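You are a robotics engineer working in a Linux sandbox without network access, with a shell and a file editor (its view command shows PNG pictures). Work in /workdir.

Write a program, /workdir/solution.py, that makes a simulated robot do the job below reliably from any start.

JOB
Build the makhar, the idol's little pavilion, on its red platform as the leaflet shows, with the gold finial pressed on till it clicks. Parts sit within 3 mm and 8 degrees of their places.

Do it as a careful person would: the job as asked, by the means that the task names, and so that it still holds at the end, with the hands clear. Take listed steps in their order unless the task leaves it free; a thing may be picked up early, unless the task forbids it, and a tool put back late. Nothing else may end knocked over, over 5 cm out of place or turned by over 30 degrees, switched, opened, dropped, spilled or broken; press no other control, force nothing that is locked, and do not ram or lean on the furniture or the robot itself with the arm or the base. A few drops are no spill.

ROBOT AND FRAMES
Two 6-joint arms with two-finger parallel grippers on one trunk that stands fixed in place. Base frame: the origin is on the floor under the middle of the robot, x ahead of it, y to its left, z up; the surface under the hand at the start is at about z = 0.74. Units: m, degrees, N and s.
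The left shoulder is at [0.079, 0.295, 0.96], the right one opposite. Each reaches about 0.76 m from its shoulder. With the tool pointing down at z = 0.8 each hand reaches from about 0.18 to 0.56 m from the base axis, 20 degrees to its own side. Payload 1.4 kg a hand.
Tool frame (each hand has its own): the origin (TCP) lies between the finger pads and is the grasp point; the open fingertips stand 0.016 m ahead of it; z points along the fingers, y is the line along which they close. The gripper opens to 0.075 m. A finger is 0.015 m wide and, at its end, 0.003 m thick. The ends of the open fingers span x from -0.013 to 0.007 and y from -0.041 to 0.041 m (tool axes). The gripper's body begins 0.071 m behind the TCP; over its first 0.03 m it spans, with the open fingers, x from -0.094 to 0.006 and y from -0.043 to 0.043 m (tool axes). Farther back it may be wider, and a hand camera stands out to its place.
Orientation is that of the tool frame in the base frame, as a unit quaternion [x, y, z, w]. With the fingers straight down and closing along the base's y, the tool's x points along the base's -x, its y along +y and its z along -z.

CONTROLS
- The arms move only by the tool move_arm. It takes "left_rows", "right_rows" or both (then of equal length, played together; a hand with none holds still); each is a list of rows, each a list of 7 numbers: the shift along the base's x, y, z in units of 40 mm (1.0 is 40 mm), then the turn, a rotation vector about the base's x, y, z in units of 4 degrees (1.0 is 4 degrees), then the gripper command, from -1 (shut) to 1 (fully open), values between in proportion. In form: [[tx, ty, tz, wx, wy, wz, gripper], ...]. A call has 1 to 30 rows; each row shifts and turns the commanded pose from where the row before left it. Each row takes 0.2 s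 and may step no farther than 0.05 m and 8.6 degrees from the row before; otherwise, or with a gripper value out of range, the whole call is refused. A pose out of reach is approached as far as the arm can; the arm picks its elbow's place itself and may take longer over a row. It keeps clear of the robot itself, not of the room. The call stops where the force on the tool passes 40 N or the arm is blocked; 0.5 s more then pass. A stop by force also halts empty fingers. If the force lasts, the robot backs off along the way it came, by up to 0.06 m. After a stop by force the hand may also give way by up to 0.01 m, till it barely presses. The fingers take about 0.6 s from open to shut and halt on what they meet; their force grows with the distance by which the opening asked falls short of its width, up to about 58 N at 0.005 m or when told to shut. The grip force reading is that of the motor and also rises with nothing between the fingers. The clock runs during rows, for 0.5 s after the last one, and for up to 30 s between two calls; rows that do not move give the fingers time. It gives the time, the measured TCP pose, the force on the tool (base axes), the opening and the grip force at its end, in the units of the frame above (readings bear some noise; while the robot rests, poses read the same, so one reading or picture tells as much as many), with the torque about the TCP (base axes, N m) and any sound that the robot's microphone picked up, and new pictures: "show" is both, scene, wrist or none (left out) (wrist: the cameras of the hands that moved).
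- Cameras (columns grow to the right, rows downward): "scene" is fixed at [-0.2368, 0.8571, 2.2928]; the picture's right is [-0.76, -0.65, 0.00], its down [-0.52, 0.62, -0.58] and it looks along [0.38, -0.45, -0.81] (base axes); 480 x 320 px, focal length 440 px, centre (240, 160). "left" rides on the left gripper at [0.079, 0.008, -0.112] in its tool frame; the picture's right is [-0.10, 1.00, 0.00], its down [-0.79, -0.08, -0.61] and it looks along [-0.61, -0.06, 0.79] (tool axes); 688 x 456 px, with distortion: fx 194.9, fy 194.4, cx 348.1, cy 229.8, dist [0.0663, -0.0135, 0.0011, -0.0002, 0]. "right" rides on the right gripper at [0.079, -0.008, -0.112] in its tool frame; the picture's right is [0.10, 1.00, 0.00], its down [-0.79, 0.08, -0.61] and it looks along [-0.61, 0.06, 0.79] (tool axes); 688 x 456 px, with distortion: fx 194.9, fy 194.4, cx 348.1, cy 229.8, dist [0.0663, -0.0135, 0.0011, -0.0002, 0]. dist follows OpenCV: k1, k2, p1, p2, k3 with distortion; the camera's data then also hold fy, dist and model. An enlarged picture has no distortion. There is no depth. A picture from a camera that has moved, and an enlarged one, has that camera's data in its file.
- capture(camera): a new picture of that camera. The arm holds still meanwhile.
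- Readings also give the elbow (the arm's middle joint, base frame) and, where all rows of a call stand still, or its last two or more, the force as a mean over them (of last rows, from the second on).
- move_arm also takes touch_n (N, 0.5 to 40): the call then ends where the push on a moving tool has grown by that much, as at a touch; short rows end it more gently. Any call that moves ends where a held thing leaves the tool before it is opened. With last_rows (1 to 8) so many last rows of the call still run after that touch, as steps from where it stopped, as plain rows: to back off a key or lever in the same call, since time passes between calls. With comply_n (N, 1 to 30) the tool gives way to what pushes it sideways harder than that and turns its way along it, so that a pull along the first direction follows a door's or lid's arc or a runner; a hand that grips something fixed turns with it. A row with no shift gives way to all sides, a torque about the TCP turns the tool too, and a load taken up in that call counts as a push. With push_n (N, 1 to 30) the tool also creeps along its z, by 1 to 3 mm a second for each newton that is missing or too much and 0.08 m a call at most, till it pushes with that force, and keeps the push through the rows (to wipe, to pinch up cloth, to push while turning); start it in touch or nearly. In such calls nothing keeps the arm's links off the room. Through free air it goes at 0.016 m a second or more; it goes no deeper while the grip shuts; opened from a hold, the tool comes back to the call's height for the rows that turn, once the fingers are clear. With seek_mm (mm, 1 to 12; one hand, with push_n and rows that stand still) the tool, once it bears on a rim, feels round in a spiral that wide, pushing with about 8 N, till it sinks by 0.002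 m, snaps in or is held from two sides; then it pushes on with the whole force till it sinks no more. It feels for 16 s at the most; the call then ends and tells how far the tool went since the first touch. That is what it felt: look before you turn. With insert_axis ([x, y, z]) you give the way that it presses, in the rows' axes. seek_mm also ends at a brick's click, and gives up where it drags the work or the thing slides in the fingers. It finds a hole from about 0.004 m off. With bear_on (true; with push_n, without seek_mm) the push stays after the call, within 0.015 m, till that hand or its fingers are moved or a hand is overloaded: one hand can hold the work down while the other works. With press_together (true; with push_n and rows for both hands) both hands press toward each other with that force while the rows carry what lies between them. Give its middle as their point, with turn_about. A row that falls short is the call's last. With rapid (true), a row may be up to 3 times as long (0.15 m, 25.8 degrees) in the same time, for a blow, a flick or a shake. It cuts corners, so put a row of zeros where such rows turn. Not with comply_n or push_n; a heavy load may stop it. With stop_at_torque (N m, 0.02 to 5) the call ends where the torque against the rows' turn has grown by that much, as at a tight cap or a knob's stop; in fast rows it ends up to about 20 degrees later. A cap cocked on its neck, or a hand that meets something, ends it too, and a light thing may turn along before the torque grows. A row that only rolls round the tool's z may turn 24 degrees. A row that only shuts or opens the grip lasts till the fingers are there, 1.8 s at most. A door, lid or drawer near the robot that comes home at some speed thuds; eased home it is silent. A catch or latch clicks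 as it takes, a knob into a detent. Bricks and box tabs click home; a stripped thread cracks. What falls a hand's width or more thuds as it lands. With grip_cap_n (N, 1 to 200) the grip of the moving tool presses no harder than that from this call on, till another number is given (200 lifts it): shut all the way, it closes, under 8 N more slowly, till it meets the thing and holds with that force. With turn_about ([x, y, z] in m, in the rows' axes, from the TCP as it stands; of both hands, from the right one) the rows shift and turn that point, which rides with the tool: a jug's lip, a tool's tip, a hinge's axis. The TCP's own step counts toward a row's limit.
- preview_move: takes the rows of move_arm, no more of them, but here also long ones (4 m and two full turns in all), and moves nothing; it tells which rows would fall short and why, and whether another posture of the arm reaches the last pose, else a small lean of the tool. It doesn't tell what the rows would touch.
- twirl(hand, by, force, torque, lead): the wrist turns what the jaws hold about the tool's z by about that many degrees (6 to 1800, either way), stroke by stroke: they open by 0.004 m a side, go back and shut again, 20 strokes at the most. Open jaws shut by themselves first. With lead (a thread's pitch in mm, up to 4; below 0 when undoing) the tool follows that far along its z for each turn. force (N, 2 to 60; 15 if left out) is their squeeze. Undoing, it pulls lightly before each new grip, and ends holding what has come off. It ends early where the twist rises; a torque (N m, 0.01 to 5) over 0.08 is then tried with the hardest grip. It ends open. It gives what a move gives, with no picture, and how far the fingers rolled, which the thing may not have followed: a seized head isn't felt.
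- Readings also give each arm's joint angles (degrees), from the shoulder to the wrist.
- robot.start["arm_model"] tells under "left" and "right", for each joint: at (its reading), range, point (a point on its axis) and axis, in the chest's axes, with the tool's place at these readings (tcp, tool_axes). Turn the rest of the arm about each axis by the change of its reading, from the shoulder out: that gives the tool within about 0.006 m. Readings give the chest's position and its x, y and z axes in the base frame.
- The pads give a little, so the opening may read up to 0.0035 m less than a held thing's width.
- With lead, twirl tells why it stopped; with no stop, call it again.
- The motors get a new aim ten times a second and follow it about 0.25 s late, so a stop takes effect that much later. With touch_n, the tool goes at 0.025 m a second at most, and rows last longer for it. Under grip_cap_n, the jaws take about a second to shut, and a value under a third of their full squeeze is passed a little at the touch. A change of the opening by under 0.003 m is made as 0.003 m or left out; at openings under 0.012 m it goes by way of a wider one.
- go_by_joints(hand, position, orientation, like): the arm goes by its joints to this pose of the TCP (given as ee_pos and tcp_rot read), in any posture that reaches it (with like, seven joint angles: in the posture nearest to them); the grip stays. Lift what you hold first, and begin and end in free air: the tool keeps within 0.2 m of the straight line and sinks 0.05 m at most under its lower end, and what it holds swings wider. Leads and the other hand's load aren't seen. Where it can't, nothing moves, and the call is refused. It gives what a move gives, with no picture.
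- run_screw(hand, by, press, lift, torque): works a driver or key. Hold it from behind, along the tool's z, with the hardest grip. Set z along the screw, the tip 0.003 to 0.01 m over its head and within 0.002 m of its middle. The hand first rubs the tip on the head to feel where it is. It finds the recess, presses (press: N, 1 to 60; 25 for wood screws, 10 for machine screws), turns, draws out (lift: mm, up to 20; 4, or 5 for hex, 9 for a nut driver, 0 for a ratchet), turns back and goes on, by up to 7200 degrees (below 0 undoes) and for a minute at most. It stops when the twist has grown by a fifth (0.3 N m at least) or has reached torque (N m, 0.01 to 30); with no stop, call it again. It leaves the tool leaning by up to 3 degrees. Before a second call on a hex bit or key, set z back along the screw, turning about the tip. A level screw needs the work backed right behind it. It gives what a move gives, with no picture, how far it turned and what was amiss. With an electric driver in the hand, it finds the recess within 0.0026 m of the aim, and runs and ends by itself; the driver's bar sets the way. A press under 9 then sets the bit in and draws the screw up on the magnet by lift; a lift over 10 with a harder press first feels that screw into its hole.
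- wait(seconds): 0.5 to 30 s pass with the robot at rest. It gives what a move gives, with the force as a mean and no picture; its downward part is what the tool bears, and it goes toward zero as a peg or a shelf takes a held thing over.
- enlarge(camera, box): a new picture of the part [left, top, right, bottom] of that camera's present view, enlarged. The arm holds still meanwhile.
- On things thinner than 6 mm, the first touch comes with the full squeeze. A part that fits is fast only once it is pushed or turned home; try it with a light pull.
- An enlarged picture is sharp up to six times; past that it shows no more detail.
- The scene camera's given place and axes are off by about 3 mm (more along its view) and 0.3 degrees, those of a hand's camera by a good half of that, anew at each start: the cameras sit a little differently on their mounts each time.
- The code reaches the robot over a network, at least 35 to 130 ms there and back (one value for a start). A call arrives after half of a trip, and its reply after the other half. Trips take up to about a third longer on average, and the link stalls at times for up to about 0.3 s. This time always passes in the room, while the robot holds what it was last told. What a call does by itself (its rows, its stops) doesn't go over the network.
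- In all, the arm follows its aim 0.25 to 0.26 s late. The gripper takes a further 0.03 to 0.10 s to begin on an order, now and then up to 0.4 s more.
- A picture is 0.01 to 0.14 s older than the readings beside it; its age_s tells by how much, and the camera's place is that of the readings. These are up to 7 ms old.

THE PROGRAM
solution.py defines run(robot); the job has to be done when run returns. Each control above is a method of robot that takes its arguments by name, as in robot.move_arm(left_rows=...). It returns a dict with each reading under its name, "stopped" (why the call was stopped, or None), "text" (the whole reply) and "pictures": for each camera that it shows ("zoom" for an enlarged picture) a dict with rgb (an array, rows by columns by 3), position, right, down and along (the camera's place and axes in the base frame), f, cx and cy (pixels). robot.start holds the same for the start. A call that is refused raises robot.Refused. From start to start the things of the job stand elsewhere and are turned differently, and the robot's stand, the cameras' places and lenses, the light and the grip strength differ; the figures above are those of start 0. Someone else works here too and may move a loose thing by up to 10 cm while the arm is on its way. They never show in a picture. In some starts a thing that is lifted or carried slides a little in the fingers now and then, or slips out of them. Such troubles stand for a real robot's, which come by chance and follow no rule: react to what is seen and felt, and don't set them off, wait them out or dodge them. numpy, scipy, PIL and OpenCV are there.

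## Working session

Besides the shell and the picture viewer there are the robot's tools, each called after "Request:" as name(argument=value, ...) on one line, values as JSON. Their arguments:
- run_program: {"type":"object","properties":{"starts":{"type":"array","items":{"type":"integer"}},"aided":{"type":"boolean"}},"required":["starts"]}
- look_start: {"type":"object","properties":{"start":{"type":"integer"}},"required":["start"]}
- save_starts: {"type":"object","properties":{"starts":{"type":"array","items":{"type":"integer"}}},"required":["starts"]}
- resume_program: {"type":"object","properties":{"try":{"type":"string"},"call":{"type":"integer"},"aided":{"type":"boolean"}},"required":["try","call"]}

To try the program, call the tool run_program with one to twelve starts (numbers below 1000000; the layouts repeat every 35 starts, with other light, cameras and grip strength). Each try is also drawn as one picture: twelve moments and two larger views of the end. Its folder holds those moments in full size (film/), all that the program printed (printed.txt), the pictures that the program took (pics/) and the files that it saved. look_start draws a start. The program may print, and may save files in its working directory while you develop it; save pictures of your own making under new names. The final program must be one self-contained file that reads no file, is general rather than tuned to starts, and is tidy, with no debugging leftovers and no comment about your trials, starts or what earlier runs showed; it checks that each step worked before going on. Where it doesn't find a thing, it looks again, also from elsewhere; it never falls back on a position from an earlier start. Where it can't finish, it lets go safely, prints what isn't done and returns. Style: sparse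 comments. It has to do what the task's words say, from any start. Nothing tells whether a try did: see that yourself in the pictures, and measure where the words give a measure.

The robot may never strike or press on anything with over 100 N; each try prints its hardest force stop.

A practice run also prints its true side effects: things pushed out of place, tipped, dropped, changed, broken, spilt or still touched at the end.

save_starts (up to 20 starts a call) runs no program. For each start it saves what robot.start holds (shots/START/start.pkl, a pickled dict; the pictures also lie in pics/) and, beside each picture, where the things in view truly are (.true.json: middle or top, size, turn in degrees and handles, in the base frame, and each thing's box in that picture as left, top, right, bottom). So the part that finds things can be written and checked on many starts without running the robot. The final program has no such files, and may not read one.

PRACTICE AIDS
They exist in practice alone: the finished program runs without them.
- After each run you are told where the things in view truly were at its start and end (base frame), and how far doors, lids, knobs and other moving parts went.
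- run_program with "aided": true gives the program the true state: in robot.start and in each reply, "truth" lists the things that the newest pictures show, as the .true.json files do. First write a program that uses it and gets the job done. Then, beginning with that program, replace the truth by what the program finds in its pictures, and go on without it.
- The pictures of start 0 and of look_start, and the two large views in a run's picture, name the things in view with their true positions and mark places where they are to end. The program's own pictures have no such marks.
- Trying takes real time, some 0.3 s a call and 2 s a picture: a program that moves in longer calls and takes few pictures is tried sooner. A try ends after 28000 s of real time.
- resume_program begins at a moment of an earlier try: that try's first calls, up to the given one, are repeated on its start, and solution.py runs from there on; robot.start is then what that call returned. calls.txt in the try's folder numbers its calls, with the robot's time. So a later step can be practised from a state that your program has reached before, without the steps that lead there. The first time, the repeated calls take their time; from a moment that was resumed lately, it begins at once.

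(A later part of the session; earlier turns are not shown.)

```bash
cd /workdir; cat src/eyes.py
```

```text
from arms import *
from contextlib import suppress

# tool position, heading and lean of the left hand; the right hand's are mirrored
TOUR = [(0.30, 0.28, 1.02, 0, 15), (0.29, 0.09, 1.0, -10, 20), (0.42, 0.14, 1.03, -45, 30), (0.46, 0.34, 1.04, 15, 30),
        (0.36, 0.50, 1.0, 50, 5), (0.27, 0.36, 0.98, -40, -5)]
WIDE = np.array([[70, 0], [618, 363]])
KIT = {"platform": 1, "roof": 1, "rack": 1, "board": 1, "leaflet": 1, "back panel": 1, "arch": 2, "pillar": 4, "beam": 2,
       "railing": 2, "seat": 1, "orange dome": 1, "green dome": 1, "corner dome": 4, "finial": 1}
YELLOWS = ("seat", "corner dome", "finial")
FAMILY = [RED, ORANGE, YELLOW, YELLOW, GREEN, CREAM, WOOD, HOLE, BLACK]
CUBE = box(1, 1, (-1, 1))


def on_table(points):
    return (points[..., 0] > 0.16) & (points[..., 0] < 0.86) & (abs(points[..., 1]) < 0.85)


def white_balance(picture):
    """Gains that give the table top its usual colour."""
    u = np.stack(grid(np.arange(0, picture.size[0], 4), np.arange(0, picture.size[1] // 2, 4)), 1)
    spots = picture.on_plane(u, TABLE)
    u = u[on_table(spots) & (spots[:, 0] > 0.3)]
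    c = picture.rgb[u[:, 1], u[:, 0]] + 1.0
    c = c[(c.max(1) < 248) & (c.min(1) > 0.62 * c.max(1))]
    if len(c) < 100:
        return np.ones(3)
    c = c[c[:, 2] > 0.6 * np.percentile(c[:, 2], 90)]
    gains = np.clip([1.04, 1, 0.89] / np.median(c / c[:, 1:2], 0), 0.85, 1.18)
    return gains / gains.min()


@lru_cache(None)
def postures(name):
    """Many easy tool poses over the table."""
    q = np.random.default_rng(1).uniform(LOW, HIGH, (60000, 6)) * [0.75, 0.7, 1, 1, 0.6, 0.85]
    T = forward(BASE[name], q[strain(q) < 0.7])
    return T[(abs(T[:, 2, 3] - 1.02) < 0.2) & (T[:, 0, 3] > 0.18) & (T[:, 2, 2] < 0.2) & (T[:, 0, 2] > -0.5)]


class Eyes:
    def __init__(self, arms):
        self.arms, self.robot, self.world = arms, arms.robot, arms.world
        self.recent, self.moment = [], None
        for hand in self.world.hands.values():
            hand.lens = self.robot.start["pictures"][hand.name]
            hand.mount, hand.mount_known = inv(hand.read) @ camera_pose(hand.lens), False
            hand.finder = Picture(hand.lens, hand.camera)
            hand.gains = white_balance(hand.finder)

    def tour(self, hand):
        side = np.sign(hand.base[1])
        return [tool_pose([x, side * y, z], side * rad(yaw), rad(lean)) for x, y, z, yaw, lean in TOUR]

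    def frame(self, hand, points):
        """The box round some points in the hand camera's own, distorted picture."""
        p, lens = apply(inv(hand.camera), points), hand.lens
        xy = np.clip(p[:, :2] / np.maximum(p[:, 2:], 0.01), -1.7, 1.7)
        r2 = np.minimum((xy ** 2).sum(1, keepdims=True), 3.5)
        u = lens["f"] * xy * (1 + lens["dist"][0] * r2 + lens["dist"][1] * r2 ** 2) + [lens["cx"], lens["cy"]]
        return np.clip([u.min(0) - 3, u.max(0) + 3], 0, hand.finder.size)

    def shoot(self, hand, need):
        """An enlarged picture that covers the box `need`; one that was taken since the last move may serve."""
        if self.moment is not self.arms.reply:
            self.recent, self.moment = [], self.arms.reply
        size = hand.finder.size
        half = size / 2 * max(1 / 6, *(need[1] - need[0]) / size)
        for taker, (lo, hi), picture in self.recent:
            if taker is hand and (lo <= need[0]).all() and (hi >= need[1]).all() and hi[0] - lo[0] < 3 * half[0]:
                picture.T = hand.camera
                return picture
        middle = np.clip(need.mean(0), half, size - half)
        cut = np.array([np.floor(middle - half), np.ceil(middle + half)]).clip(0, size)
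        reply = self.robot.enlarge(camera=hand.name, box=[int(v) for v in cut.ravel()])
        picture = Picture(reply["pictures"]["zoom"], hand.camera, hand.gains)
        picture.number = keep.shots, hand.gains; keep.shots += 1  # dev
        self.recent = [(hand, cut, picture)] + self.recent[:5]
        return picture

    def check_mount(self, hand):
        """Corrects the camera's place on the hand by where it sees the fingertips."""
        if not hand.mount_known and hand.width > OPEN - 0.4 * MM:
            picture = self.shoot(hand, self.frame(hand, apply(hand.T, box(20, 58, (-20, 26), (-5, 0)) * MM)))
            picture.T = hand.mount
            fit = picture.fit(JAWS, np.eye(4), np.diag(loose(2.5, 0.03)), [])
            note("MOUNT", hand.name, round(fit.quality, 2), fit.T[:3, 3] / MM)  # dev
            if fit.quality > 0.75:
                hand.mount, hand.mount_known = inv(fit.T) @ hand.mount, True

    def sees(self, hand, body):
        """The points of a body's outline that are in view, and their share of the whole."""
        eye = hand.camera[:3, 3]
        points = apply(body.T, body.shape.edges(apply(inv(body.T), eye))[:, :3])
        points = points[::1 + len(points) // 60]
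        hand.finder.T = hand.camera
        u = hand.finder.project(points)[0]
        seen = (abs(u - hand.finder.c) < 0.45 * hand.finder.size).all(1)
        seen &= first_hit(eye, unit(points - eye), self.world.screens(hand, body.centre, body))[0] > norm(points - eye, axis=1) - 0.003
        return points[seen], seen.mean()

    def viewpoint(self, hand, bodies, elevation, unlike, distance=0.2, keep_off=None):
        """A tool pose that shows some bodies well, from another side than the places `unlike`."""
        target, now = np.mean([b.centre for b in bodies], 0), hand.T
        tools = np.concatenate([[now], postures(hand.name)])
        cameras = tools @ hand.mount
        to = target - cameras[:, :3, 3]
        x, y, z = np.einsum("nij,ni->jn", cameras[:, :3, :3], unit(to))
        reach = distance + 0.7 * max(b.shape.radius for b in bodies)
        cost = (np.log(norm(to, axis=1) / reach) / 0.5) ** 2 + 1.5 * x ** 2 + 3 * (y + 0.3) ** 2 + 9 * (z < 0.6)
        cost += ((deg(np.arcsin(-unit(to)[:, 2])) - elevation) / 28) ** 2 + sum(1.5 * (unit(to) @ unit(target - p)) ** 2 for p in unlike)
        q, route = joints(hand.root, tools, stretch=True), self.arms.route(hand)
        cost[1:] += 0.3 + 1.2 * route.length(q[1:], q[0])
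        route.others = route.others if keep_off is None else keep_off.reshape(-1, 4)
        order = np.argsort(cost)[:150]
        best = np.inf, None
        for k in order[route.gaps(q[order])[0].min(1) > 0.03]:
            if cost[k] < best[0]:
                hand.T = tools[k]
                best = min(best, (cost[k] + 5 * np.mean([(1 - self.sees(hand, b)[1]) ** 2 for b in bodies]), k))
        hand.T = now
        return best[0], None if best[1] is None else tools[best[1]]

    def visit(self, hand, T):
        """Takes a camera to a pose. If there's no way there, the view from where it got to has to do."""
        hand.jaw = hand.jaw if hand.load else OPEN
        with suppress(Trouble):
            if T is not None and norm(T - hand.T) > 0.01:
                self.arms.go(hand, T)

    def approach(self, body, elevation=55, distance=0.2):
        """Brings the camera of a free hand to where it shows a body well, from a new side."""
        free = [hand for hand in self.world.hands.values() if not hand.load]
        views = [(*self.viewpoint(hand, [body], elevation, body.views[-3:], distance), hand) for hand in free]
        _, T, hand = min(views, key=lambda view: view[0])
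        self.visit(hand, T)
        body.views.append(hand.camera[:3, 3])
        return hand

    def look(self, hand, body):
        """Measures a body. Returns whether it is there; None if it's out of view."""
        points, share = self.sees(hand, body)
        if share < 0.2 or len(points) < 4:
            return None
        if body.name == "back panel" and isinstance(body.parent, Body):
            self.world.loosen(body, loose(0.1, [3, 0, 0]), body.T)  # it rocks in its slot
        margin = 3 * np.sqrt(np.diag(self.world.spread(body, hand))[:3]) + 0.004
        picture = self.shoot(hand, self.frame(hand, (points[:, None] + margin * CUBE).reshape(-1, 3)))
        before = body.T, hand.T  # dev
        fit = self.world.track(picture, hand, body)
        fit.shape = body.shape  # dev
        note("LOOK", hand.name, body.name, "share %.2f n %d q %.2f s %.0f" % (share, fit.count, fit.quality, fit.surprise), difference(before[0], apply(before[0], body.shape.centre), fit.T) * np.repeat([1000, 57.3], 3), getattr(fit, "shaken", "") if fit.good else "MISS", keep(picture, fit))  # dev
        if not fit.good and (share < 0.45 or fit.count < 30 or norm(body.centre - picture.T[:3, 3]) > 0.55):
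            return None
        body.misses += not fit.good
        return fit.good or (None if fit.quality > 0.4 and body.hits > 1 else False)

    def relocate(self, part):
        """Finds a held part that has slid far down in the fingers."""
        hand, poses = self.approach(part, 20), shifted(part.T, -np.arange(0, 0.09, 0.01)[:, None] * UP)
        picture = self.shoot(hand, self.frame(hand, np.vstack([apply(T, 1.2 * part.shape.corners) for T in poses])))
        fits = [picture.fit(part.shape, T, np.diag(loose(4, 8)), self.world.screens(hand, part.centre, part)) for T in poses]
        fit = max(fits, key=lambda f: (f.quality - 0.55) * f.count)
        note("RELOCATE", part.name, round(fit.quality, 2), difference(part.T, part.centre, fit.T) * np.repeat([1000, 57.3], 3))  # dev
        self.world.put(part, fit.T if fit.quality > 0.55 else poses[2], loose(4, 5), part.parent)
        for watcher in (part.parent, hand):
            self.look(watcher, part)

    def blobs(self, hand, paint, level, thin=False):
        """Where on a level lie patches of a paint that no known thing explains, and their areas."""
        picture, grain = self.shoot(hand, WIDE), (1, 1) if thin else (3, 3)
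        mask = (cv2.blur(PAINTS[THIN_RED if thin else paint, colour_index(picture.rgb)], grain) > (0.8 if paint == WOOD else 0.45)).astype(np.uint8)
        u = np.argwhere(mask)[:, ::-1]
        spots = picture.on_plane(u, level + 0.012)
        stray = ~on_table(spots) if level == TABLE else norm(spots - self.world.named("roof")[0].T[:3, 3], axis=1) > 0.13
        mask[u[stray, 1], u[stray, 0]] = 0
        for shape, T in self.world.things(*[b for b in self.world.bodies if b.doubtful]):
            for solid in shape.solids:
                corners, z = picture.project(apply(T, solid.points))
                if z.min() > 0.01 and (FAMILY[solid.paint] == paint or solid.paint == CREAM and paint in (YELLOW, RED)):
                    hull = cv2.convexHull(np.rint(corners).astype(np.int32))
                    cv2.polylines(cv2.fillConvexPoly(mask, hull, 0), [hull], True, 0, 3)
        mask = cv2.morphologyEx(mask, cv2.MORPH_CLOSE, np.ones((3, 3)))
        mask = cv2.morphologyEx(mask, cv2.MORPH_OPEN, np.ones(grain))
        labels, found = cv2.connectedComponents(mask)[1], []
        for k in np.flatnonzero(np.bincount(labels.ravel()) > 3)[1:]:
            u = np.argwhere(labels == k)[:, ::-1]
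            spots = picture.on_plane(u, level + 0.012)
            spot = np.average(spots, 0, picture.project(spots)[1] ** 3)
            ray = spot - picture.T[:3, 3]
            found.append((spot, len(u) * (ray @ picture.T[:3, 2]) ** 3 / norm(ray) / picture.f ** 2))
        return sorted(found, key=lambda blob: -blob[1])

    def trials(self, hand, spot, shape):
        """Fits of a shape in its resting poses on the ray to `spot`."""
        eye, fixed = hand.camera[:3, 3], shape.name in FIXTURES

        def along(height):
            return eye + (spot - eye) * (height - eye[2]) / (spot[2] - eye[2])

        grounds = [TABLE if fixed else self.world.ground(along(spot[2] + 0.008) + 0.6 * shape.radius * out) for out in spokes(5)]
        grounds += [TABLE + 0.012] * 5 * (not fixed and not self.world.named("board" if spot[1] > 0 else "rack"))
        ground, uneven, poses = np.mean(grounds), np.ptp(grounds) > 0.003 or shape.name == "arch", []
        for k, T in enumerate(shape.rests):
            yaws = np.arange(0, 360 if k else 360 / len(symmetries(shape)), 20 if shape.radius < 0.03 else 10 if k else 7.5)
            yaws = {"rack": [0], "board": [0], "leaflet": [-98, -90, -82]}.get(shape.name, yaws)
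            poses.append(pose(along(ground + apply(T, shape.middle)[2]) * [1, 1, 0] + ground * UP, yaw=rad(yaws)) @ T)
        corners = np.vstack([apply(T, shape.middle + 1.35 * (shape.corners - shape.middle)) for T in np.vstack(poses)])
        picture = self.shoot(hand, self.frame(hand, corners))
        k = int(np.log2(max(shape.radius * picture.f / picture.project(spot)[1] / 13, 1)))
        exact = fixed and shape.name != "leaflet"
        variances = loose(0.2, [0.1, 0.1, 6]) if exact else loose(5, 9) if uneven else loose(1, [2, 2, 9])
        variances[:2] = max(0.015, shape.radius / 6) ** 2
        prior = np.linalg.inv(np.diag(variances) + self.world.spread(hand, None, spot))
        rough = [sorted((picture.sweep(shape, T, k) for T in group), key=lambda found: -found[0])[:3] for group in poses]
        passes = [(j, 9) for j in range(max(k - 2, 1), -1, -1)] + [(0, 5)]
        screens = self.world.screens(hand, spot, *[b for b in self.world.bodies if b.doubtful or b.parent and fixed])
        starts = [T for group in rough for rank, (score, T) in enumerate(group) if score >= (0.85 if rank else 0.5) * max(g[0][0] for g in rough)]
        tilts = [0 * UP] + list(rad(13) * spokes(6)) * (uneven and not shape.round)
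        for T, tilt in [(T, tilt) for T in starts for tilt in tilts]:
            fit = picture.refine(shape, T, prior, np.r_[0, 0, 0, tilt], screens, passes)
            fit.quality *= fit.count > 0.6 * len(picture.outline(shape, fit.T, [], 3)[0])
            if shape.name == "seat" and abs(fit.T[2, 2]) > 0.7:
                fit.quality *= picture.speckled(apply(fit.T, shape.centre) + 0.009 * UP, 0.016) == (fit.T[2, 2] > 0)
            fit.shape, fit.guess, fit.variances = shape, T, variances
            fit.picture = picture  # dev
            yield fit

    def fallen_pillars(self, hand, level):
        """Fits of a pillar that lies with its three red rings on unexplained patches."""
        shape, variances, eye = SHAPES["pillar"], loose(8, 6), hand.camera[:3, 3]
        rings = [spot for spot, area in self.blobs(hand, RED, level, thin=True) if area < 4e-4][:40]
        for a, b in [(a, b) for a in rings for b in rings if 0.085 < norm(a - b) < 0.135 and norm(rings - (a + b) / 2, axis=1).min() < 0.006]:
            a, b = (eye + (p - eye) * min(1, 0.099 / norm(a - b)) for p in (a, b))
            T = pose(a + 0.007 * unit(a + b - 2 * eye), Rotation.align_vectors([b - a], [UP])[0].as_matrix()) @ pose(-0.0237 * UP)
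            picture = self.shoot(hand, self.frame(hand, np.vstack([p + 0.03 * CUBE for p in apply(T, [shape.lo, shape.hi])])))
            fit = picture.fit(shape, T, np.diag(variances), self.world.screens(hand, a, *[b for b in self.world.bodies if b.doubtful]))
            fit.shape, fit.guess, fit.variances = shape, T, variances
            fit.picture = picture  # dev
            yield fit

    def identify(self, hand, spot, shapes):
        return self.adopt(hand, [fit for shape in shapes for fit in self.trials(hand, spot, shape)])

    def adopt(self, hand, fits):
        """Adds the best of some fits to the known things, if it is good."""
        if not fits:
            return None
        fit = max(fits, key=lambda f: (f.quality - 0.45 - 0.003 * f.surprise + 0.05 * (f.T[2, 2] > 0.8)) * f.count)
        name, world = fit.shape.name, self.world
        note("IDENT", hand.name, fit.T[:3, 3].round(3), name, "n %d q %.2f s %.0f tilt %.0f" % (fit.count, fit.quality, fit.surprise, deg(np.arccos(min(1, fit.T[2, 2])))), {s.name: round(float(max(f.quality for f in fits if f.shape is s)), 2) for s in {f.shape for f in fits}}, keep(fit.picture, fit))  # dev
        if fit.quality < 0.63 or fit.count < 30 or fit.surprise > 40 or not (fit.shape.round or name in self.missing()):
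            return None
        body = world.add(name, fit.T if name == "leaflet" else fit.guess, fit.variances)
        if name != "leaflet":
            world.sighted(body, hand, fit)
        for old in sorted([b for b in world.bodies if b.doubtful], key=lambda b: norm(b.centre - body.centre)):
            same = FAMILY[old.shape.paint] == FAMILY[body.shape.paint] and norm(old.centre - body.centre) < 0.02
            if same or old.name == name and len(world.named(name)) > KIT[name]:
                world.forget(old, body)
        if name == "rack":
            parts = [world.add(part, body.T @ pose(np.array([x, y, z]) * MM, yaw=rad(yaw)), loose([1.5, 1.5, 0.5], 0.7), body)
                     for part, x, y, z, yaw in RACK_PLACES]
            self.confirm(hand, parts)
            if sum(b.hits - 2 * b.misses for b in parts) < 2:
                for wrong in set(parts + [body]) & set(world.bodies):
                    world.forget(wrong)
        return body

    def missing(self):
        return [name for name, count in KIT.items() if sum(not b.doubtful for b in self.world.named(name)) < count]

    def confirm(self, hand, bodies):
        """Measures some bodies, and forgets those that are mostly missed."""
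        for body in sorted(bodies, key=lambda b: list(KIT).index(b.name)):
            bears = body.placed or any(b.parent is body for b in self.world.bodies)
            if body.name != "leaflet" and self.look(hand, body) is False and body.misses > max(2 * body.hits - 2, 1) and not bears:
                note("FORGET", body.name)  # dev
                self.world.forget(body)

    def search(self, hand, level=TABLE):
        """Looks for the missing things in what this hand's camera shows now."""
        if "pillar" in self.missing() and self.world.named("rack"):
            self.adopt(hand, list(self.fallen_pillars(hand, level)))
        for turn_, paint in enumerate((RED, WOOD, RED, ORANGE, GREEN, YELLOW)):
            names = [name for name in KIT if FAMILY[SHAPES[name].paint] == paint and (turn_ or name == "platform")]
            for spot, area in self.blobs(hand, paint, level)[:9] if set(names) & set(self.missing()) else ():
                barred = ["rack" if spot[1] > 0 else "board"] + [name for name in FIXTURES if name not in self.missing()]
                barred += [place[0] for place in RACK_PLACES if not self.world.named("rack")]
                shapes = [SHAPES[name] for name in names if 0.25 < area / SHAPES[name].area < 2.6 and name not in barred]
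                if any(s.name in self.missing() for s in shapes) and norm(spot - hand.camera[:3, 3]) < 0.66 + 8 * area:
                    self.identify(hand, spot, shapes)

    def survey(self, needed):
        """Tours the table with the free hands until each needed thing has been seen from two places."""
        for k in range(len(TOUR)):
            for hand in [hand for hand in self.world.hands.values() if not hand.load]:
                if k > (len(needed) > 2) and not needed & set(self.missing()) and all(b.hits > 1 or b.name == "leaflet" for b in self.world.bodies):
                    return
                self.visit(hand, self.tour(hand)[k])
                note("TOUR", hand.name, k, self.missing() if k else "")  # dev
                self.check_mount(hand)
                loose_ = [b for b in self.world.bodies if not b.placed and not isinstance(b.parent, Hand)]
                self.confirm(hand, [b for b in loose_ if b.hits < 3 or b.misses or b.name in ("platform", "roof", "rack")])
                self.search(hand)

    def inspect(self, body):
        """Tells from close by what a small yellow part is, and which way up."""
        hand = self.approach(body)
        body.misses += 1
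        found = self.identify(hand, body.centre, [SHAPES[name] for name in YELLOWS if (name == "seat") == (body.name == "seat")])
        if found:
            found.views, found.hits = body.views, body.hits + 1
        else:
            body.misses -= 1
            self.confirm(hand, [body])

    def take_stock(self, *needed):
        """Searches until the needed things are found: first where they were last, then all over the table."""
        world, needed = self.world, set(needed)
        for again in range(3):
            for body in [b for b in world.bodies if b.doubtful] * 2:
                if body in world.bodies and body.doubtful:
                    hand = self.approach(body, 65, 0.32)
                    self.confirm(hand, {*world.named("platform"), *[body] * (body.hits > 0)})
                    self.search(hand)
                    if body in world.bodies and not body.hits:
                        self.confirm(hand, [body])
            for roof in world.named("roof"):
                if roof.placed and needed & set(self.missing()):
                    self.search(self.approach(roof, 35), roof.T[2, 3] + 0.006)
            if needed & set(self.missing()):
                self.survey(needed)
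            unsure = again and set(YELLOWS) & set(self.missing())
            for body in sorted(world.named(*YELLOWS), key=lambda b: b.centre[1]):
                if body.parent is None and body in world.bodies and not body.doubtful and (unsure or not body.views):
                    self.inspect(body)
            if not needed & set(self.missing()):
                return
```

```bash
cd /workdir; cat src/arms.py; cat exp/sol_drop.py; cat exp/devrun.py; cat tools/ev.sh tools/log.sh
```

```text
from reach import *


class Trouble(Exception):
    pass


def note(*words):  # dev
    print(note.calls + keep.shots, *words, file=note.file, flush=True)  # dev
note.file, note.calls = open("/dev/null", "w"), 0  # dev
def keep(picture, fit):  # dev
    if not keep.folder: return ""  # dev
    from draw import overlay  # dev
    keep.n += 1  # dev
    cv2.imwrite(f"{keep.folder}/{keep.n}.jpg", overlay(picture, [fit])[..., ::-1])  # dev
    keep.log.append((keep.n, picture.number, picture.T, picture.f, picture.c, fit.T, fit.quality, fit.shape.name))  # dev
    return f"#{keep.n}"  # dev
keep.folder, keep.n, keep.log, keep.shots = None, 0, [], 0  # dev


class Arms:
    """Moves the arms. Joints stick, more so under weight, so each one's command has to lead it."""

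    SLACK = rad([0, -0.18, -0.08, 0, 0, 0])
    STICK, STICK_BY_LOAD = rad([0.27, 0.15, 0.25, 0.55, 0.55, 0.39]), rad([0, 0.73, 0.35, 0.24, 0.2, 0])
    STIFFNESS = np.array([80, 80, 80, 10, 10, 10])

    def __init__(self, robot, world):
        self.robot, self.world = robot, world
        self.random = np.random.default_rng(0)
        self.reply, self.heard = robot.start, ""
        world.take(robot.start)
        for hand in world.hands.values():
            hand.aim, hand.astray, hand.drag, hand.steps = hand.read, False, np.zeros(6), 0
            hand.jaw = hand.last_jaw = OPEN

    def angles(self, hand):
        return joints(hand.base, hand.read, stretch=True)

    def lead(self, hand):
        return joints(hand.base, hand.aim, stretch=True) - self.angles(hand)

    def usual_lead(self, hand, q, way):
        return self.SLACK + (self.STICK + self.STICK_BY_LOAD * abs(hand.levers(q)[1])) * way / (abs(way) + rad(0.05))

    def call(self, control, **arguments):
        try:
            note.calls += 1  # dev
            return getattr(self.robot, control)(**arguments)
        except self.robot.Refused as refusal:
            raise Trouble(f"a move was refused: {refusal}")

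    def take(self, hand, reply, aim):
        self.reply, self.heard = reply, self.heard + str(reply.get("heard", ""))
        if "heard" in reply or "reach" in reply["text"] or reply["stopped"]: note("TEXT", reply["stopped"], [l for l in reply["text"].split("\n") if not l.startswith(("left_", "right_", "chest", "time", "left joints", "right joints", "stopped"))])  # dev
        self.world.take(reply)
        hand.aim = aim
        if reply["stopped"] or "out of reach" in reply["text"]:
            for each in self.world.hands.values() if reply["stopped"] else [hand]:
                each.aim, each.astray = each.read, True
            raise Trouble(reply["stopped"] or f"the {hand.name} arm fell short")
        for each in filter(self.slipped, self.world.hands.values()):
            raise Trouble(f"the {each.load.name} slipped")

    def slipped(self, hand):
        return hand.load is not None and hand.width < max(hand.held - 0.005, 0.003)

    def play(self, hand, aims):
        """Commands a list of tool poses, one row each. The fingers close at once, but open only in the last rows."""
        jaws = ([min(hand.jaw, hand.last_jaw)] * len(aims) + [hand.jaw] * 3)[-len(aims):]
        hand.last_jaw = hand.jaw
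        for first in range(0, len(aims), 30):
            poses = [hand.aim] + aims[first:first + 30]
            steps = [difference(a, a[:3, 3], b) for a, b in zip(poses, poses[1:])]
            rows = {hand.name + "_rows": [np.r_[d[:3] / 0.04, deg(d[3:]) / 4, 2 * jaw / OPEN - 1].tolist() for d, jaw in zip(steps, jaws[first:])]}
            if len(aims) > 5 and "short" in self.call("preview_move", **rows)["text"]:
                note("PREVIEW", self.robot.preview_move(**rows)["text"][:200]); note.calls += 1  # dev
                raise Trouble(f"the {hand.name} arm would fall short")
            self.take(hand, self.call("move_arm", **rows), poses[-1])

    def regain(self, hand):
        """After a move that was cut short, makes the commanded pose known again."""
        hand.astray, hand.drag, T = False, np.zeros(6), hand.read
        self.take(hand, self.call("go_by_joints", hand=hand.name, position=T[:3, 3].tolist(), like=list(self.reply[hand.name + "_joint angles"]),
                                  orientation=Rotation.from_matrix(T[:3, :3]).as_quat().tolist()), T)

    def rows(self, hand, corners, pace):
        """Poses along straight lines in joint space, at most `pace` metres apart."""
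        poses = []
        for a, b in zip(corners, corners[1:]):
            fine = forward(hand.base, np.linspace(a, b, 9))
            shift = norm(np.diff(fine[:, :3, 3], axis=0), axis=1).max()
            angle = norm(rotvec(fine[1:, :3, :3] @ fine[:-1, :3, :3].transpose(0, 2, 1)), axis=1).max()
            n = 1 + int(8 * max(shift / pace, angle / rad(7.5)))
            poses += list(forward(hand.base, np.linspace(a, b, n + 1)[1:]))
        return poses

    def grip(self, hand, opening):
        hand.jaw = opening
        self.play(hand, [hand.aim] * 2)

    def step(self, hand, T, touching=False, pace=0.008):
        """One short move towards the true tool pose T. In free air, what it misses by is learnt as drag."""
        if self.miss(hand, T).max() > 0.06:
            raise Trouble(f"the {hand.name} hand is far off its way")
        q, lead = self.angles(hand), self.lead(hand)
        d = hand.joints_for(T) - q
        ahead = self.usual_lead(hand, q, d) + hand.drag
        self.play(hand, self.rows(hand, [q + lead, q + ahead + 0.15 * d], 0.03) + self.rows(hand, [q + ahead + 0.15 * d, q + ahead + d], pace))
        if not touching:
            hand.steps += 1
            blur = np.linalg.pinv(hand.levers(q)[0])[:, :3] * MM / rad(1)
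            surprise = np.linalg.solve(np.eye(6) + blur @ blur.T, self.lead(hand) - ahead)
            hand.drag = np.clip(hand.drag + max(0.25, 0.6 / hand.steps) * surprise, -rad(2.5), rad(2.5))
        note("STEP", hand.name, int(touching), *np.r_[deg(q), deg(lead), deg(ahead), deg(d), deg(self.angles(hand) - q)].round(3), "|", difference(T, T[:3, 3], hand.T) * np.repeat([1000, 57.3], 3))  # dev

    def miss(self, hand, T, points=((0, 0, 0),)):
        """How far points in the tool's frame are from where T puts them: across and up."""
        d = apply(hand.T, points) - apply(T, points)
        return np.array([norm(d[:, :2], axis=1).max(), abs(d[:, 2]).max()])

    def settle(self, hand, T, within, points=((0, 0, 0),), tries=5, touching=False):
        """Steps until the miss is within so many mm, asking a little less each time."""
        for attempt in range(tries):
            if (self.miss(hand, T, points) < np.array(within) * MM * (1 + 0.15 * attempt)).all():
                break
            self.step(hand, T, touching)

    def slide(self, hand, T, touching=False):
        """Goes along a straight line to T, correcting after each stride."""
        start = hand.T
        d = difference(start, start[:3, 3], T)
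        n = 1 + int(norm(d[:3]) / (0.017 if touching else 0.027))
        for k in range(1, n + 1):
            self.step(hand, moved(start, start[:3, 3], d * k / n), touching)

    def bear(self, hand, T, force, stir=0.0, way=-UP):
        """Aims so far beyond the tool pose T that the held part presses on with a force, stirring it sideways."""
        q, arm = hand.joints_for(T), T[:3, :3] @ hand.load.local[:3, 3]
        forces = stir * np.vstack([spokes(5), spokes(5)[::-1], 0 * UP])[0 if stir else -1:] + force * way
        give = np.hstack([forces, np.cross(arm, forces)]) @ hand.levers(q)[0] / self.STIFFNESS
        aims = np.clip(q + self.SLACK + hand.drag + give, LOW, HIGH)
        self.play(hand, self.rows(hand, [self.angles(hand) + self.lead(hand), *aims], 0.014))
        note("BEAR", hand.name, force, difference(T, T[:3, 3], hand.T) * np.repeat([1000, 57.3], 3), self.reply[hand.name + "_ft_force"], "w %.1f" % (hand.width / MM))  # dev

    def relax(self, hand):
        q = self.angles(hand)
        self.play(hand, self.rows(hand, [q + self.lead(hand), q + self.SLACK], 0.02))

    def on_tool(self, hand):
        balls = tool_balls(hand.width)
        return balls if hand.load is None else np.vstack([balls, carry(part_balls(hand.load.shape), hand.load.local)])

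    def balls(self, hand, T=None):
        return arm_balls(hand.root, joints(hand.root, hand.T if T is None else T, stretch=True), self.on_tool(hand))

    def route(self, hand):
        return Route(hand.root, self.on_tool(hand), self.world.things(hand.load), self.balls(self.world.other(hand)))

    def stand_off(self, hand, T, part):
        """How far to keep back from the tool pose T: clear of the part that is held there, if there is room."""
        distances = np.arange(8) * 0.01
        tools = shifted(T, -distances[:, None] * T[:3, 2])
        q = joints(hand.root, tools, stretch=True)
        gap = self.route(hand).gaps(q)[0][:, 2 * len(FINGER):].min(1)
        near = gaps(carry(tool_balls(0.0), tools), [(part.shape, part.T)], floor=0).min(1) < 0.024
        farther = (distances <= FAR) | near & (gap > 0.008) & (strain(q) < np.inf)
        return distances[np.cumprod(farther & (gap >= min(gap[0], 0))).sum() - 1]

    def roomy(self, hand, T, part, opening):
        """An opening of the fingers at T that is wider than the given one, as far as there is room."""
        openings = np.minimum(opening + np.array([0, 0.008, 0.016]), OPEN)
        tools = shifted(T, -np.linspace(0, FAR, 3)[:, None, None] * T[:3, 2])
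        gap = gaps(carry(tool_balls(openings), tools), self.world.things(part), self.balls(self.world.other(hand))).min(0)
        return openings[np.cumprod((gap > np.minimum(gap[0] - 0.3 * MM, 0.008)).all(1)).sum() - 1]

    def travel(self, hand, T):
        """Goes to T by a way that keeps clear of everything known."""
        ends = joints(hand.root, np.array([hand.T, T]), stretch=True)
        route = self.route(hand)
        for route.care in (1, 0.7, 0.5, 0.35, 0.25):
            path = route.find(*ends, self.random, round(120 / route.care))
            if path:
                break
        else:
            raise Trouble(f"no free way for the {hand.name} arm")
        corners = [self.angles(hand) + self.lead(hand)]
        for a, b in zip(path, path[1:]):
            corners += [hand.joints_for(forward(hand.root, q)) for q in np.linspace(a, b, 2 + int(abs(b - a).max() / rad(30)))[1:]]
        last = corners[-1] - corners[-2]
        corners[-1] = corners[-1] + self.usual_lead(hand, corners[-1], 0.1 * last) + hand.drag * (hand.load is not None)
        corners.insert(-1, corners[-1] - 0.2 * last)
        hand.drag, hand.steps = hand.drag * (0.3 if hand.load is None else 0.8), 0
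        self.play(hand, self.rows(hand, corners[:-1], 0.03 * route.care) + self.rows(hand, corners[-2:], 0.012))
        note("TRAVEL", hand.name, len(path), T[:3, 3], difference(T, T[:3, 3], hand.T) * np.repeat([1000, 57.3], 3), "care", route.care)  # dev
        if hand.astray:
            self.regain(hand)

    def rest_pose(self, hand):
        side = np.sign(hand.base[1])
        return tool_pose([0.26, side * 0.44, 1.03], side * rad(20), rad(10))

    def park(self, hand):
        if norm(self.rest_pose(hand)[:3, 3] - hand.T[:3, 3]) > 0.03:
            self.travel(hand, self.rest_pose(hand))

    def go(self, hand, T, *later):
        """Travels to T, after moving the other arm away if it is in the way there or at later poses."""
        other = self.world.other(hand)
        if other.load is None:
            if gaps(self.balls(hand, np.array([T, *later])), [], self.balls(other), floor=0).min() < 0.035:
                self.park(other)
            elif self.route(hand).find(*joints(hand.root, np.array([hand.T, T]), stretch=True), self.random, 16) is None:
                self.park(other)
        self.travel(hand, T)
import sys,os
sys.path.insert(0,'/workdir/exp')
import devrun
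A=('pillar',['seat','railing','railing','back panel']); P=('beam',['pillar']*4); C=('corner dome',['beam','beam','arch','arch','roof'])
D=(None,['arch','corner dome','corner dome','corner dome','orange dome','green dome','finial'])
def run(robot):
    s=int(os.getcwd().split('start')[-1])
    stop,drops={0:A,1:A,7:A,12:A,2:P,13:P,30:P,3:C,17:C,28:C,26:D,14:D}[s]
    devrun.main(robot,stop=stop,drops=drops)
"""development wrapper: logs, overlays, checkpoints"""
import sys,os,pickle,time,traceback,shutil
os.environ['OPENBLAS_NUM_THREADS']='1'
def main(robot,resume=None,stop=None,hook=None,drops=None):
    shutil.copytree('/workdir/src','src',ignore=shutil.ignore_patterns('__pycache__'))
    sys.path[:0]=[os.path.abspath('src'),'/workdir/exp']
    import job,draw
    from job import note,keep
    note.file=open('out.txt','w'); os.mkdir('k'); keep.folder='k'; t=time.time()
    class Stop(BaseException): pass
    def checkpoint(B,name,*more):
        n=note.calls+keep.shots; r=B.arms.robot; recent=B.eyes.recent
        B.arms.robot=B.eyes.robot=None; B.eyes.recent=[]
        pickle.dump((B,note.calls,keep.shots,more),open(f'cp{n}.pkl','wb'))
        B.arms.robot=B.eyes.robot=r; B.eyes.recent=recent
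        note('CHECKPOINT',name,'real %d cpu %d sim %d'%(time.time()-t,time.process_time(),B.arms.reply['time_s']))
        if name==stop or os.path.exists('/workdir/STOP') or os.path.exists('STOP'): raise Stop
    job.Builder.checkpoint=checkpoint; more=()
    ev=open('events.pkl','wb'); depth=[0]
    def enc(W,v):
        if isinstance(v,job.Body): return ('body',int(v.slots[0]))
        if isinstance(v,job.Hand): return ('hand',v.name)
        if isinstance(v,job.Picture): return ('pic',v.number,v.f,v.c)
        if isinstance(v,dict): return ('val',{k:x for k,x in v.items() if k!='pictures'})
        return ('val',v)
    def wrap(name):
        f=getattr(job.World,name)
        def g(W,*a):
            if not depth[0]: pickle.dump((note.calls+keep.shots,name,[enc(W,v) for v in a]),ev); ev.flush()
            depth[0]+=1
            try: return f(W,*a)
            finally: depth[0]-=1
        setattr(job.World,name,g)
    for name in 'take track attach shake clamp rest add forget put measure loosen'.split(): wrap(name)
    if drops:
        import random; rnd=random.Random(os.getcwd()); drops=list(drops); play=job.Arms.play; state={}
        fill=job.Builder.fill
        def fill2(B,goal):
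            state.clear()
            if goal.name in drops and goal.part is None: drops.remove(goal.name); state['h']=rnd.uniform(.022,.05)
            return fill(B,goal)
        job.Builder.fill=fill2
        def play2(A,hand,aims):
            if state and hand.load and hand.jaw==0 and hand.load.name!='platform':
                z0=state.setdefault('z',hand.aim[2,3]); k=next((k for k,T in enumerate(aims) if T[2,3]-z0>state['h']),None)
                if k is not None:
                    play(A,hand,aims[:k+1]); note('DROPTEST',hand.load.name,'%.0f'%(1000*(hand.read[2,3]-z0))); state.clear()
                    rows=lambda w,k:{hand.name+'_rows':[[0]*6+[2*w/.075-1]]*k}
                    A.call('move_arm',**rows(min(.075,hand.width+.008),3)); A.take(hand,A.call('move_arm',**rows(0,3)),hand.aim)
                    raise job.Trouble('test stop')
            return play(A,hand,aims)
        job.Arms.play=play2
    if resume:
        B,note.calls,keep.shots,more=pickle.load(open(resume,'rb')); B.arms.robot=B.eyes.robot=robot
        for h in B.hands: h.last_jaw=h.jaw; h.held=h.width
    else: B=job.Builder(robot)
    try: hook(B,job,*more) if hook else B.run() if hasattr(B,'run') else B.build()
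    except Stop: pass
    except Exception: note('CRASH',traceback.format_exc()); print(traceback.format_exc()[-80:])
    import resource
    note('END placed',sum(g.part is not None for g in B.goals),'real %d cpu %d sim %d mem %d'%(time.time()-t,time.process_time(),B.arms.reply['time_s'],resource.getrusage(0).ru_maxrss/1024))
    pickle.dump(keep.log,open('keep.pkl','wb'))
#!/bin/bash
# notable events of a run
for d in /workdir/runs/$1_*; do echo "== ${d##*_}: $(grep -E "DROPTEST|GAVE|TROUBLE|CLICK|CRASH|END|TEXT|PREVIEW|BLOCKED|FORGET|FINAL \[\(|MISS" $d/out.txt | grep -v "heard: snap" | sed -E 's/ share.*MISS.*/ MISS/; s/ +/ /g; s/np.float64//g; s/array//g; s/ real.*cpu/ cpu/; s/ sim.*//; s/LOOK (l|r)[a-z]+/\1/' | cut -c1-${2:-110} | uniq -f1 | head -${3:-16} | tr '\n' '|')"; done
#!/bin/bash
# log.sh run_start from to [regex]
awk -v a=$2 -v b=$3 '$1>=a && $1<=b' /workdir/runs/$1/out.txt | sed -E 's/^([0-9]+ STEP [a-z]+ [01]) .*\|/\1/; s/ +/ /g; s/\[ /[/g; s/ \]/]/g; s/share //' | grep -E "${4:-.}" | cut -c1-160
```

```bash
cd /workdir; tools/ev.sh 031 120 30
```

```text
== start0: 122 r platform MISS|122 TROUBLE the platform isn't where it was|125 r platform MISS|132 DROPTEST seat 59|134 TROUBLE the seat slipped|189 DROPTEST railing 10|191 TROUBLE test stop|237 DROPTEST railing 24|239 TROUBLE test stop|264 TROUBLE no back panel can be brought to its place|264 GAVE UP|268 END placed 3 cpu 35|
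== start1: 128 DROPTEST seat 46|130 TROUBLE the seat slipped|192 DROPTEST railing 33|194 TROUBLE test stop|205 TROUBLE the railing has shifted in the fingers|247 DROPTEST railing 34|249 TROUBLE the railing slipped|305 DROPTEST back panel 30|307 TROUBLE test stop|334 TROUBLE the back panel has shifted in the fingers|351 TROUBLE no back panel can be brought to its place|351 GAVE UP|353 END placed 3 cpu 44|
== start12: 8 l arch MISS|39 r arch MISS|144 DROPTEST seat 30|146 TROUBLE the seat slipped|201 DROPTEST railing 23|203 TROUBLE test stop|253 DROPTEST railing 18|255 TROUBLE the railing slipped|321 DROPTEST back panel 18|323 TROUBLE test stop|370 END placed 4 cpu 37|
== start13: 127 r seat MISS|129 TROUBLE the seat has shifted in the fingers|143 TROUBLE the fingers don't get round the seat|327 DROPTEST pillar 18|329 TROUBLE test stop|359 DROPTEST pillar 20|361 TROUBLE the pillar slipped|373 r pillar MISS|373 FORGET pillar|944 DROPTEST pillar 31|946 TROUBLE test stop|1247 TROUBLE no pillar can be brought to its place|7370 GAVE UP|7374 END placed 7 cpu 335|
== start14: 291 BLOCKED 9.1 of 12.0|577 DROPTEST arch 14|579 TROUBLE test stop|721 DROPTEST corner dome 27|723 TROUBLE the corner dome slipped|778 DROPTEST corner dome 31|780 TROUBLE the corner dome slipped|835 DROPTEST corner dome 38|837 TROUBLE the corner dome slipped|898 l pillar MISS|926 DROPTEST orange dome 23|928 TROUBLE the orange dome slipped|988 DROPTEST green dome 24|990 TROUBLE the green dome slipped|1054 DROPTEST finial 36|1056 TROUBLE the finial slipped|1127 CLICK True|1154 END placed 20 cpu 66|
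== start17: 317 BLOCKED 13.3 of 16.8|424 r pillar MISS|490 DROPTEST beam 33|492 TROUBLE the beam slipped|554 DROPTEST beam 56|556 TROUBLE the beam slipped|626 DROPTEST arch 51|628 TROUBLE the arch slipped|689 DROPTEST arch 27|691 TROUBLE the arch slipped|749 DROPTEST roof 12|751 TROUBLE test stop|784 END placed 13 cpu 52|
== start2: 308 DROPTEST pillar 35|310 TROUBLE test stop|320 r pillar MISS|322 l pillar MISS|322 TROUBLE the pillar has shifted in the fingers|364 DROPTEST pillar 71|366 TROUBLE test stop|371 r pillar MISS|410 BLOCKED 63.2 of 16.8|415 r pillar MISS|416 TROUBLE the pillar has shifted in the fingers|461 DROPTEST pillar 23|463 TROUBLE test stop|494 DROPTEST pillar 26|496 TROUBLE test stop|534 END placed 8 cpu 36|
== start26: 281 l platform MISS|595 r pillar MISS|637 DROPTEST arch 52|639 TROUBLE the arch slipped|796 DROPTEST corner dome 39|798 TROUBLE the corner dome slipped|882 DROPTEST corner dome 18|884 TROUBLE the corner dome slipped|943 DROPTEST corner dome 59|945 TROUBLE the corner dome slipped|1042 DROPTEST orange dome 11|1044 TROUBLE test stop|1082 DROPTEST green dome 26|1084 TROUBLE the green dome slipped|1097 l green dome MISS|1166 DROPTEST finial 25|1168 TROUBLE the finial slipped|1190 r finial MISS|1273 CLICK True|1297 END placed 20 cpu 81|
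== start28: 279 BLOCKED 10.7 of 12.0|463 DROPTEST beam 26|465 TROUBLE the beam slipped|528 DROPTEST beam 26|530 TROUBLE the beam slipped|597 DROPTEST arch 18|599 TROUBLE test stop|611 r pillar MISS|639 DROPTEST arch 19|641 TROUBLE test stop|679 DROPTEST roof 19|681 TROUBLE the roof slipped|720 END placed 13 cpu 44|
== start3: 348 BLOCKED 14.2 of 16.8|366 BLOCKED 13.2 of 16.8|387 BLOCKED 13.4 of 16.8|408 BLOCKED 13.6 of 16.8|581 DROPTEST beam 21|583 TROUBLE test stop|620 DROPTEST beam 27|622 TROUBLE the beam slipped|691 DROPTEST arch 50|693 TROUBLE the arch slipped|756 DROPTEST arch 26|758 TROUBLE the arch slipped|828 DROPTEST roof 29|830 TROUBLE the roof slipped|867 END placed 13 cpu 45|
== start30: 319 DROPTEST pillar 26|321 TROUBLE test stop|360 DROPTEST pillar 53|362 TROUBLE test stop|373 r pillar MISS|375 l pillar MISS|375 TROUBLE the pillar has shifted in the fingers|421 DROPTEST pillar 63|423 TROUBLE test stop|429 r pillar MISS|431 l pillar MISS|431 TROUBLE the pillar has shifted in the fingers|468 r pillar MISS|471 DROPTEST pillar 13|473 TROUBLE test stop|500 r pillar MISS|507 END placed 8 cpu 40|
== start7: 24 r corner dome MISS|124 DROPTEST seat 36|126 TROUBLE the seat slipped|203 DROPTEST railing 59|205 TROUBLE the railing slipped|210 r railing MISS|210 FORGET railing|214 l roof MISS|266 TROUBLE no railing can be brought to its place|266 GAVE UP|270 END placed 2 cpu 36|
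```

```bash
cd /workdir; tools/log.sh 031_start0 100 270 'REHEARSE|PLAN|PICK|TROUBLE|platform|CHECK|GAVE' | tail -50; ls runs/031_start0/*.pkl; cat exp/cp.py
```

```text
160 LOOK right platform 0.85 n 300 q 0.79 s 2 [-0.69 -1.12 -0.43 -0.24 0.25 -0.29] #98
162 LOOK left platform 0.80 n 300 q 0.85 s 1 [0.03 -0.14 0.3 -0.08 -0.05 -0.03] #100
166 LOOK right platform 0.78 n 300 q 0.85 s 5 [0.15 -0.83 0.28 -0.17 -0. -0.3] #102
168 LOOK left platform 0.75 n 300 q 0.85 s 4 [-0.16 -0.28 0.5 -0.12 0.03 -0.02] #104
177 LOOK right platform 0.83 n 300 q 0.79 s 1 [0.19 -0.01 0.18 0.15 0.08 0.14] #106
179 LOOK left platform 0.81 n 300 q 0.85 s 1 [0.16 0.35 -0.19 0.01 0.02 0.07] #108
179 CHECKPOINT railing real 199 cpu 22 sim 121
179 PLAN railing [0.2, 0.3]
179 PICK railing left rest [0.44 -0.12 0.8] lean 38 grasp [-6.64 -0. 45.73] [0.61 0. -0.79]
191 TROUBLE test stop
194 LOOK right platform 0.81 n 300 q 0.86 s 2 [0.45 -1.35 0.49 0.03 -0.24 0.15] #112
199 LOOK left platform 0.71 n 300 q 0.88 s 4 [0.23 0.73 -1.92 0.2 -0.05 -0.02] #113
201 LOOK right platform 0.64 n 300 q 0.91 s 0 [-0.51 -0.19 0.23 -0. 0.01 0.01] #115
224 LOOK left platform 0.83 n 300 q 0.86 s 3 [1.09 -0.29 0.45 -0.01 -0.21 -0.08] #117
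226 LOOK right platform 0.66 n 300 q 0.91 s 1 [-0.36 0.12 0.49 0.02 0.07 0.1] #119
227 CHECKPOINT railing real 280 cpu 23 sim 180
227 PLAN railing [0.3]
227 PICK railing left rest [0.44 -0.2 0.79] lean 52 grasp [-25.38 0. 37.88] [0.79 0. -0.61]
239 TROUBLE test stop
242 LOOK right platform 0.75 n 300 q 0.88 s 1 [-0.65 -0.59 0.48 -0.06 0.03 0.06] #123
245 LOOK left platform 0.60 n 255 q 0.79 s 4 [0.35 0.65 -0.09 0.34 -0.07 0.31] #124
247 LOOK right platform 0.64 n 300 q 0.86 s 6 [0.57 0.02 0.68 0. -0. -0.09] #126
262 LOOK left platform 0.70 n 300 q 0.77 s 5 [1.24 -0.22 0.67 0.25 0.02 0.06] #128
264 LOOK right platform 0.63 n 300 q 0.87 s 3 [-0.79 0.59 1.38 0.12 0.06 -0.17] #130
264 CHECKPOINT back panel real 339 cpu 25 sim 225
264 PLAN back panel [inf]
264 TROUBLE no back panel can be brought to its place
264 PLAN back panel [inf]
264 TROUBLE no back panel can be brought to its place
264 PLAN back panel [inf]
264 TROUBLE no back panel can be brought to its place
264 PLAN back panel [inf]
264 TROUBLE no back panel can be brought to its place
264 PLAN back panel [inf]
264 TROUBLE no back panel can be brought to its place
264 PLAN back panel [inf]
264 TROUBLE no back panel can be brought to its place
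264 PLAN back panel [inf]
264 TROUBLE no back panel can be brought to its place
264 PLAN back panel [inf]
264 TROUBLE no back panel can be brought to its place
264 PLAN back panel [inf]
264 TROUBLE no back panel can be brought to its place
264 PLAN back panel [inf]
264 TROUBLE no back panel can be brought to its place
264 PLAN back panel [inf]
264 TROUBLE no back panel can be brought to its place
264 PLAN back panel [inf]
264 TROUBLE no back panel can be brought to its place
264 GAVE UP
runs/031_start0/cp109.pkl
runs/031_start0/cp179.pkl
runs/031_start0/cp227.pkl
runs/031_start0/cp264.pkl
runs/031_start0/events.pkl
runs/031_start0/keep.pkl
import sys,pickle,glob,time; sys.path[:0]=['/workdir/src','/workdir/exp']
from job import *
np.set_printoptions(precision=3,suppress=True,linewidth=160)
def load(run,n): return pickle.load(open(f'/workdir/runs/{run}/cp{n}.pkl','rb'))[0]
def lean(T): return round(deg(np.arccos(-T[2,2])))
def full(site,things):
    """check every option"""
    for h in range(2):
        g,s=np.nonzero((site.cost[h]<np.inf)&~site.checked[h]); n=len(g)
        for k in range(0,n,50): site.check(h,g[k:k+50],s[k:k+50],things)
        print(site.kind,HANDS[h],'reach',n,'free',(site.cost[h]<np.inf).sum(),'best %.1f'%site.cost[h].min(), 'widths',sorted(set((site.grasps.widths[(site.cost[h]<np.inf).any(1)]*1000).round())))
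    return site
def why(site,W,part,h=0,top=6):
    """the least bad options and what they hit"""
    g,s=np.nonzero(site.cost[h]<np.inf)
    if not len(g): print('no reach'); return
    at,lifted,back=site.stages(site.tools(g,s))
    q=joints(site.roots[h],np.stack([at,(at+back)/2,back,at,(at+lifted)/2,lifted]))
    balls=arm_balls(site.roots[h],np.nan_to_num(q),tool_balls(np.repeat([site.opening(g),site.grasps.widths[g]-MM],3,0)))
    bodies=[b for b in W.bodies if b is not part]
    G=np.array([gaps(balls,[(b.shape,b.T)],floor=0).min(0) for b in bodies]+[gaps(balls,[]).min(0),gaps(balls,[(TRUNK,np.eye(4))],floor=0).min(0)])
    names=[b.name for b in bodies]+['table','trunk']
    for k in np.argsort(-G.min((0,2)))[:top]:
        print('lean',lean(at[k]),'z',at[k][:3,2],'x',at[k][:3,0],[(names[j],round(G[j,k].min()/MM,1),(TOOL[G[j,k].argmin(),:3]/MM).round().tolist() if G[j,k].argmin()<len(TOOL) else 'link%d'%(G[j,k].argmin()-len(TOOL))) for j in np.argsort(G[:,k].min(1))[:2]])
def pics(run):
    """k-number -> (Picture, fitted T, quality, name)"""
    files=sorted(glob.glob(f'/workdir/runs/{run}/pics/*_zoom.png'),key=lambda f:int(f.split('/')[-1].split('_')[0]))
    log={e[0]:e for e in pickle.load(open(f'/workdir/runs/{run}/keep.pkl','rb'))}
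    def get(k):
        _,(n,gains),T,f,c,fT,q,name=log[k]
        return Picture(dict(rgb=cv2.imread(files[n])[...,::-1],f=f,cx=c[0]+.5,cy=c[1]+.5),T,gains),fT,q,name
    get.log=log
    return get
```

```bash
cd /workdir; tools/log.sh 031_start1 280 360 'REHEARSE|PLAN|PICK|TROUBLE|panel|CHECK|GAVE|HELD|WIDTH|DOWN'; ls runs/031_start1/*.pkl
```

```text
293 CHECKPOINT back panel real 359 cpu 25 sim 245
293 PLAN back panel [4.9]
293 PICK back panel right rest [0.44 -0.44 0.82] lean 45 grasp [-44.36 0. 64.12] [0.71 0. -0.71]
296 LOOK right back panel 0.91 n 47 q 0.91 s 2 [-0.45 1.68 -0.91 -0.28 0.13 0.18] #149
299 LOOK right back panel 0.91 n 46 q 0.74 s 1 [0.2 -0.63 0.1 0.09 0.06 0.26] #150
303 WIDTH 5.0 for 6.0
305 DROPTEST back panel 30
307 TROUBLE test stop
309 PICK back panel left air [0.29 0. 1.14] lean 79 grasp [-6.57 0. 86.66] [0.97 0. -0.26]
312 LOOK left back panel 1.00 n 45 q 0.59 s 2 [1.22 1.65 -1.14 -0.41 0.43 -0.27] #151
315 LOOK left back panel 0.93 n 45 q 0.74 s 3 [7.12 -7.6 -4.06 -17.71 -2.86 -4.63] #152
319 WIDTH 5.4 for 6.0
324 LOOK left back panel 0.76 n 31 q 0.96 s 16 [-0.9 2.28 -2.56 1.84 3.12 0.99] #153
324 HELD [7.16 3.68] width 5.0
324 INSERT back panel left [0. 0.06 0.02] lean 78 [-19.27 73. 48.76 1.3 -67.62 33.14]
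332 LOOK left back panel 0.76 n 25 q 0.93 s 2 [-0.15 0.87 0.35 0.88 0.07 0.11] #155
334 LOOK right back panel 0.77 n 87 q 0.96 s 67 [3.5 16.44 -12.31 13.52 -2.18 -0.56] 6 #157
334 TROUBLE the back panel has shifted in the fingers
334 DOWN back panel left [0.32 0.01 0.79] [0.66 -0.72 0.23]
342 LOOK left back panel 0.78 n 29 q 0.97 s 3 [-0.35 0.35 -2.44 -0.09 0.02 -0.22] #159
351 LOOK left back panel 0.93 n 46 q 0.75 s 5 [-0.57 -0.36 -6.55 3.86 5.35 0.15] #160
351 PLAN back panel [inf]
351 TROUBLE no back panel can be brought to its place
351 PLAN back panel [inf]
351 TROUBLE no back panel can be brought to its place
351 PLAN back panel [inf]
351 TROUBLE no back panel can be brought to its place
351 PLAN back panel [inf]
351 TROUBLE no back panel can be brought to its place
351 PLAN back panel [inf]
351 TROUBLE no back panel can be brought to its place
351 PLAN back panel [inf]
351 TROUBLE no back panel can be brought to its place
351 PLAN back panel [inf]
351 TROUBLE no back panel can be brought to its place
351 PLAN back panel [inf]
351 TROUBLE no back panel can be brought to its place
351 GAVE UP
runs/031_start1/cp114.pkl
runs/031_start1/cp179.pkl
runs/031_start1/cp237.pkl
runs/031_start1/cp293.pkl
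runs/031_start1/events.pkl
runs/031_start1/keep.pkl
```

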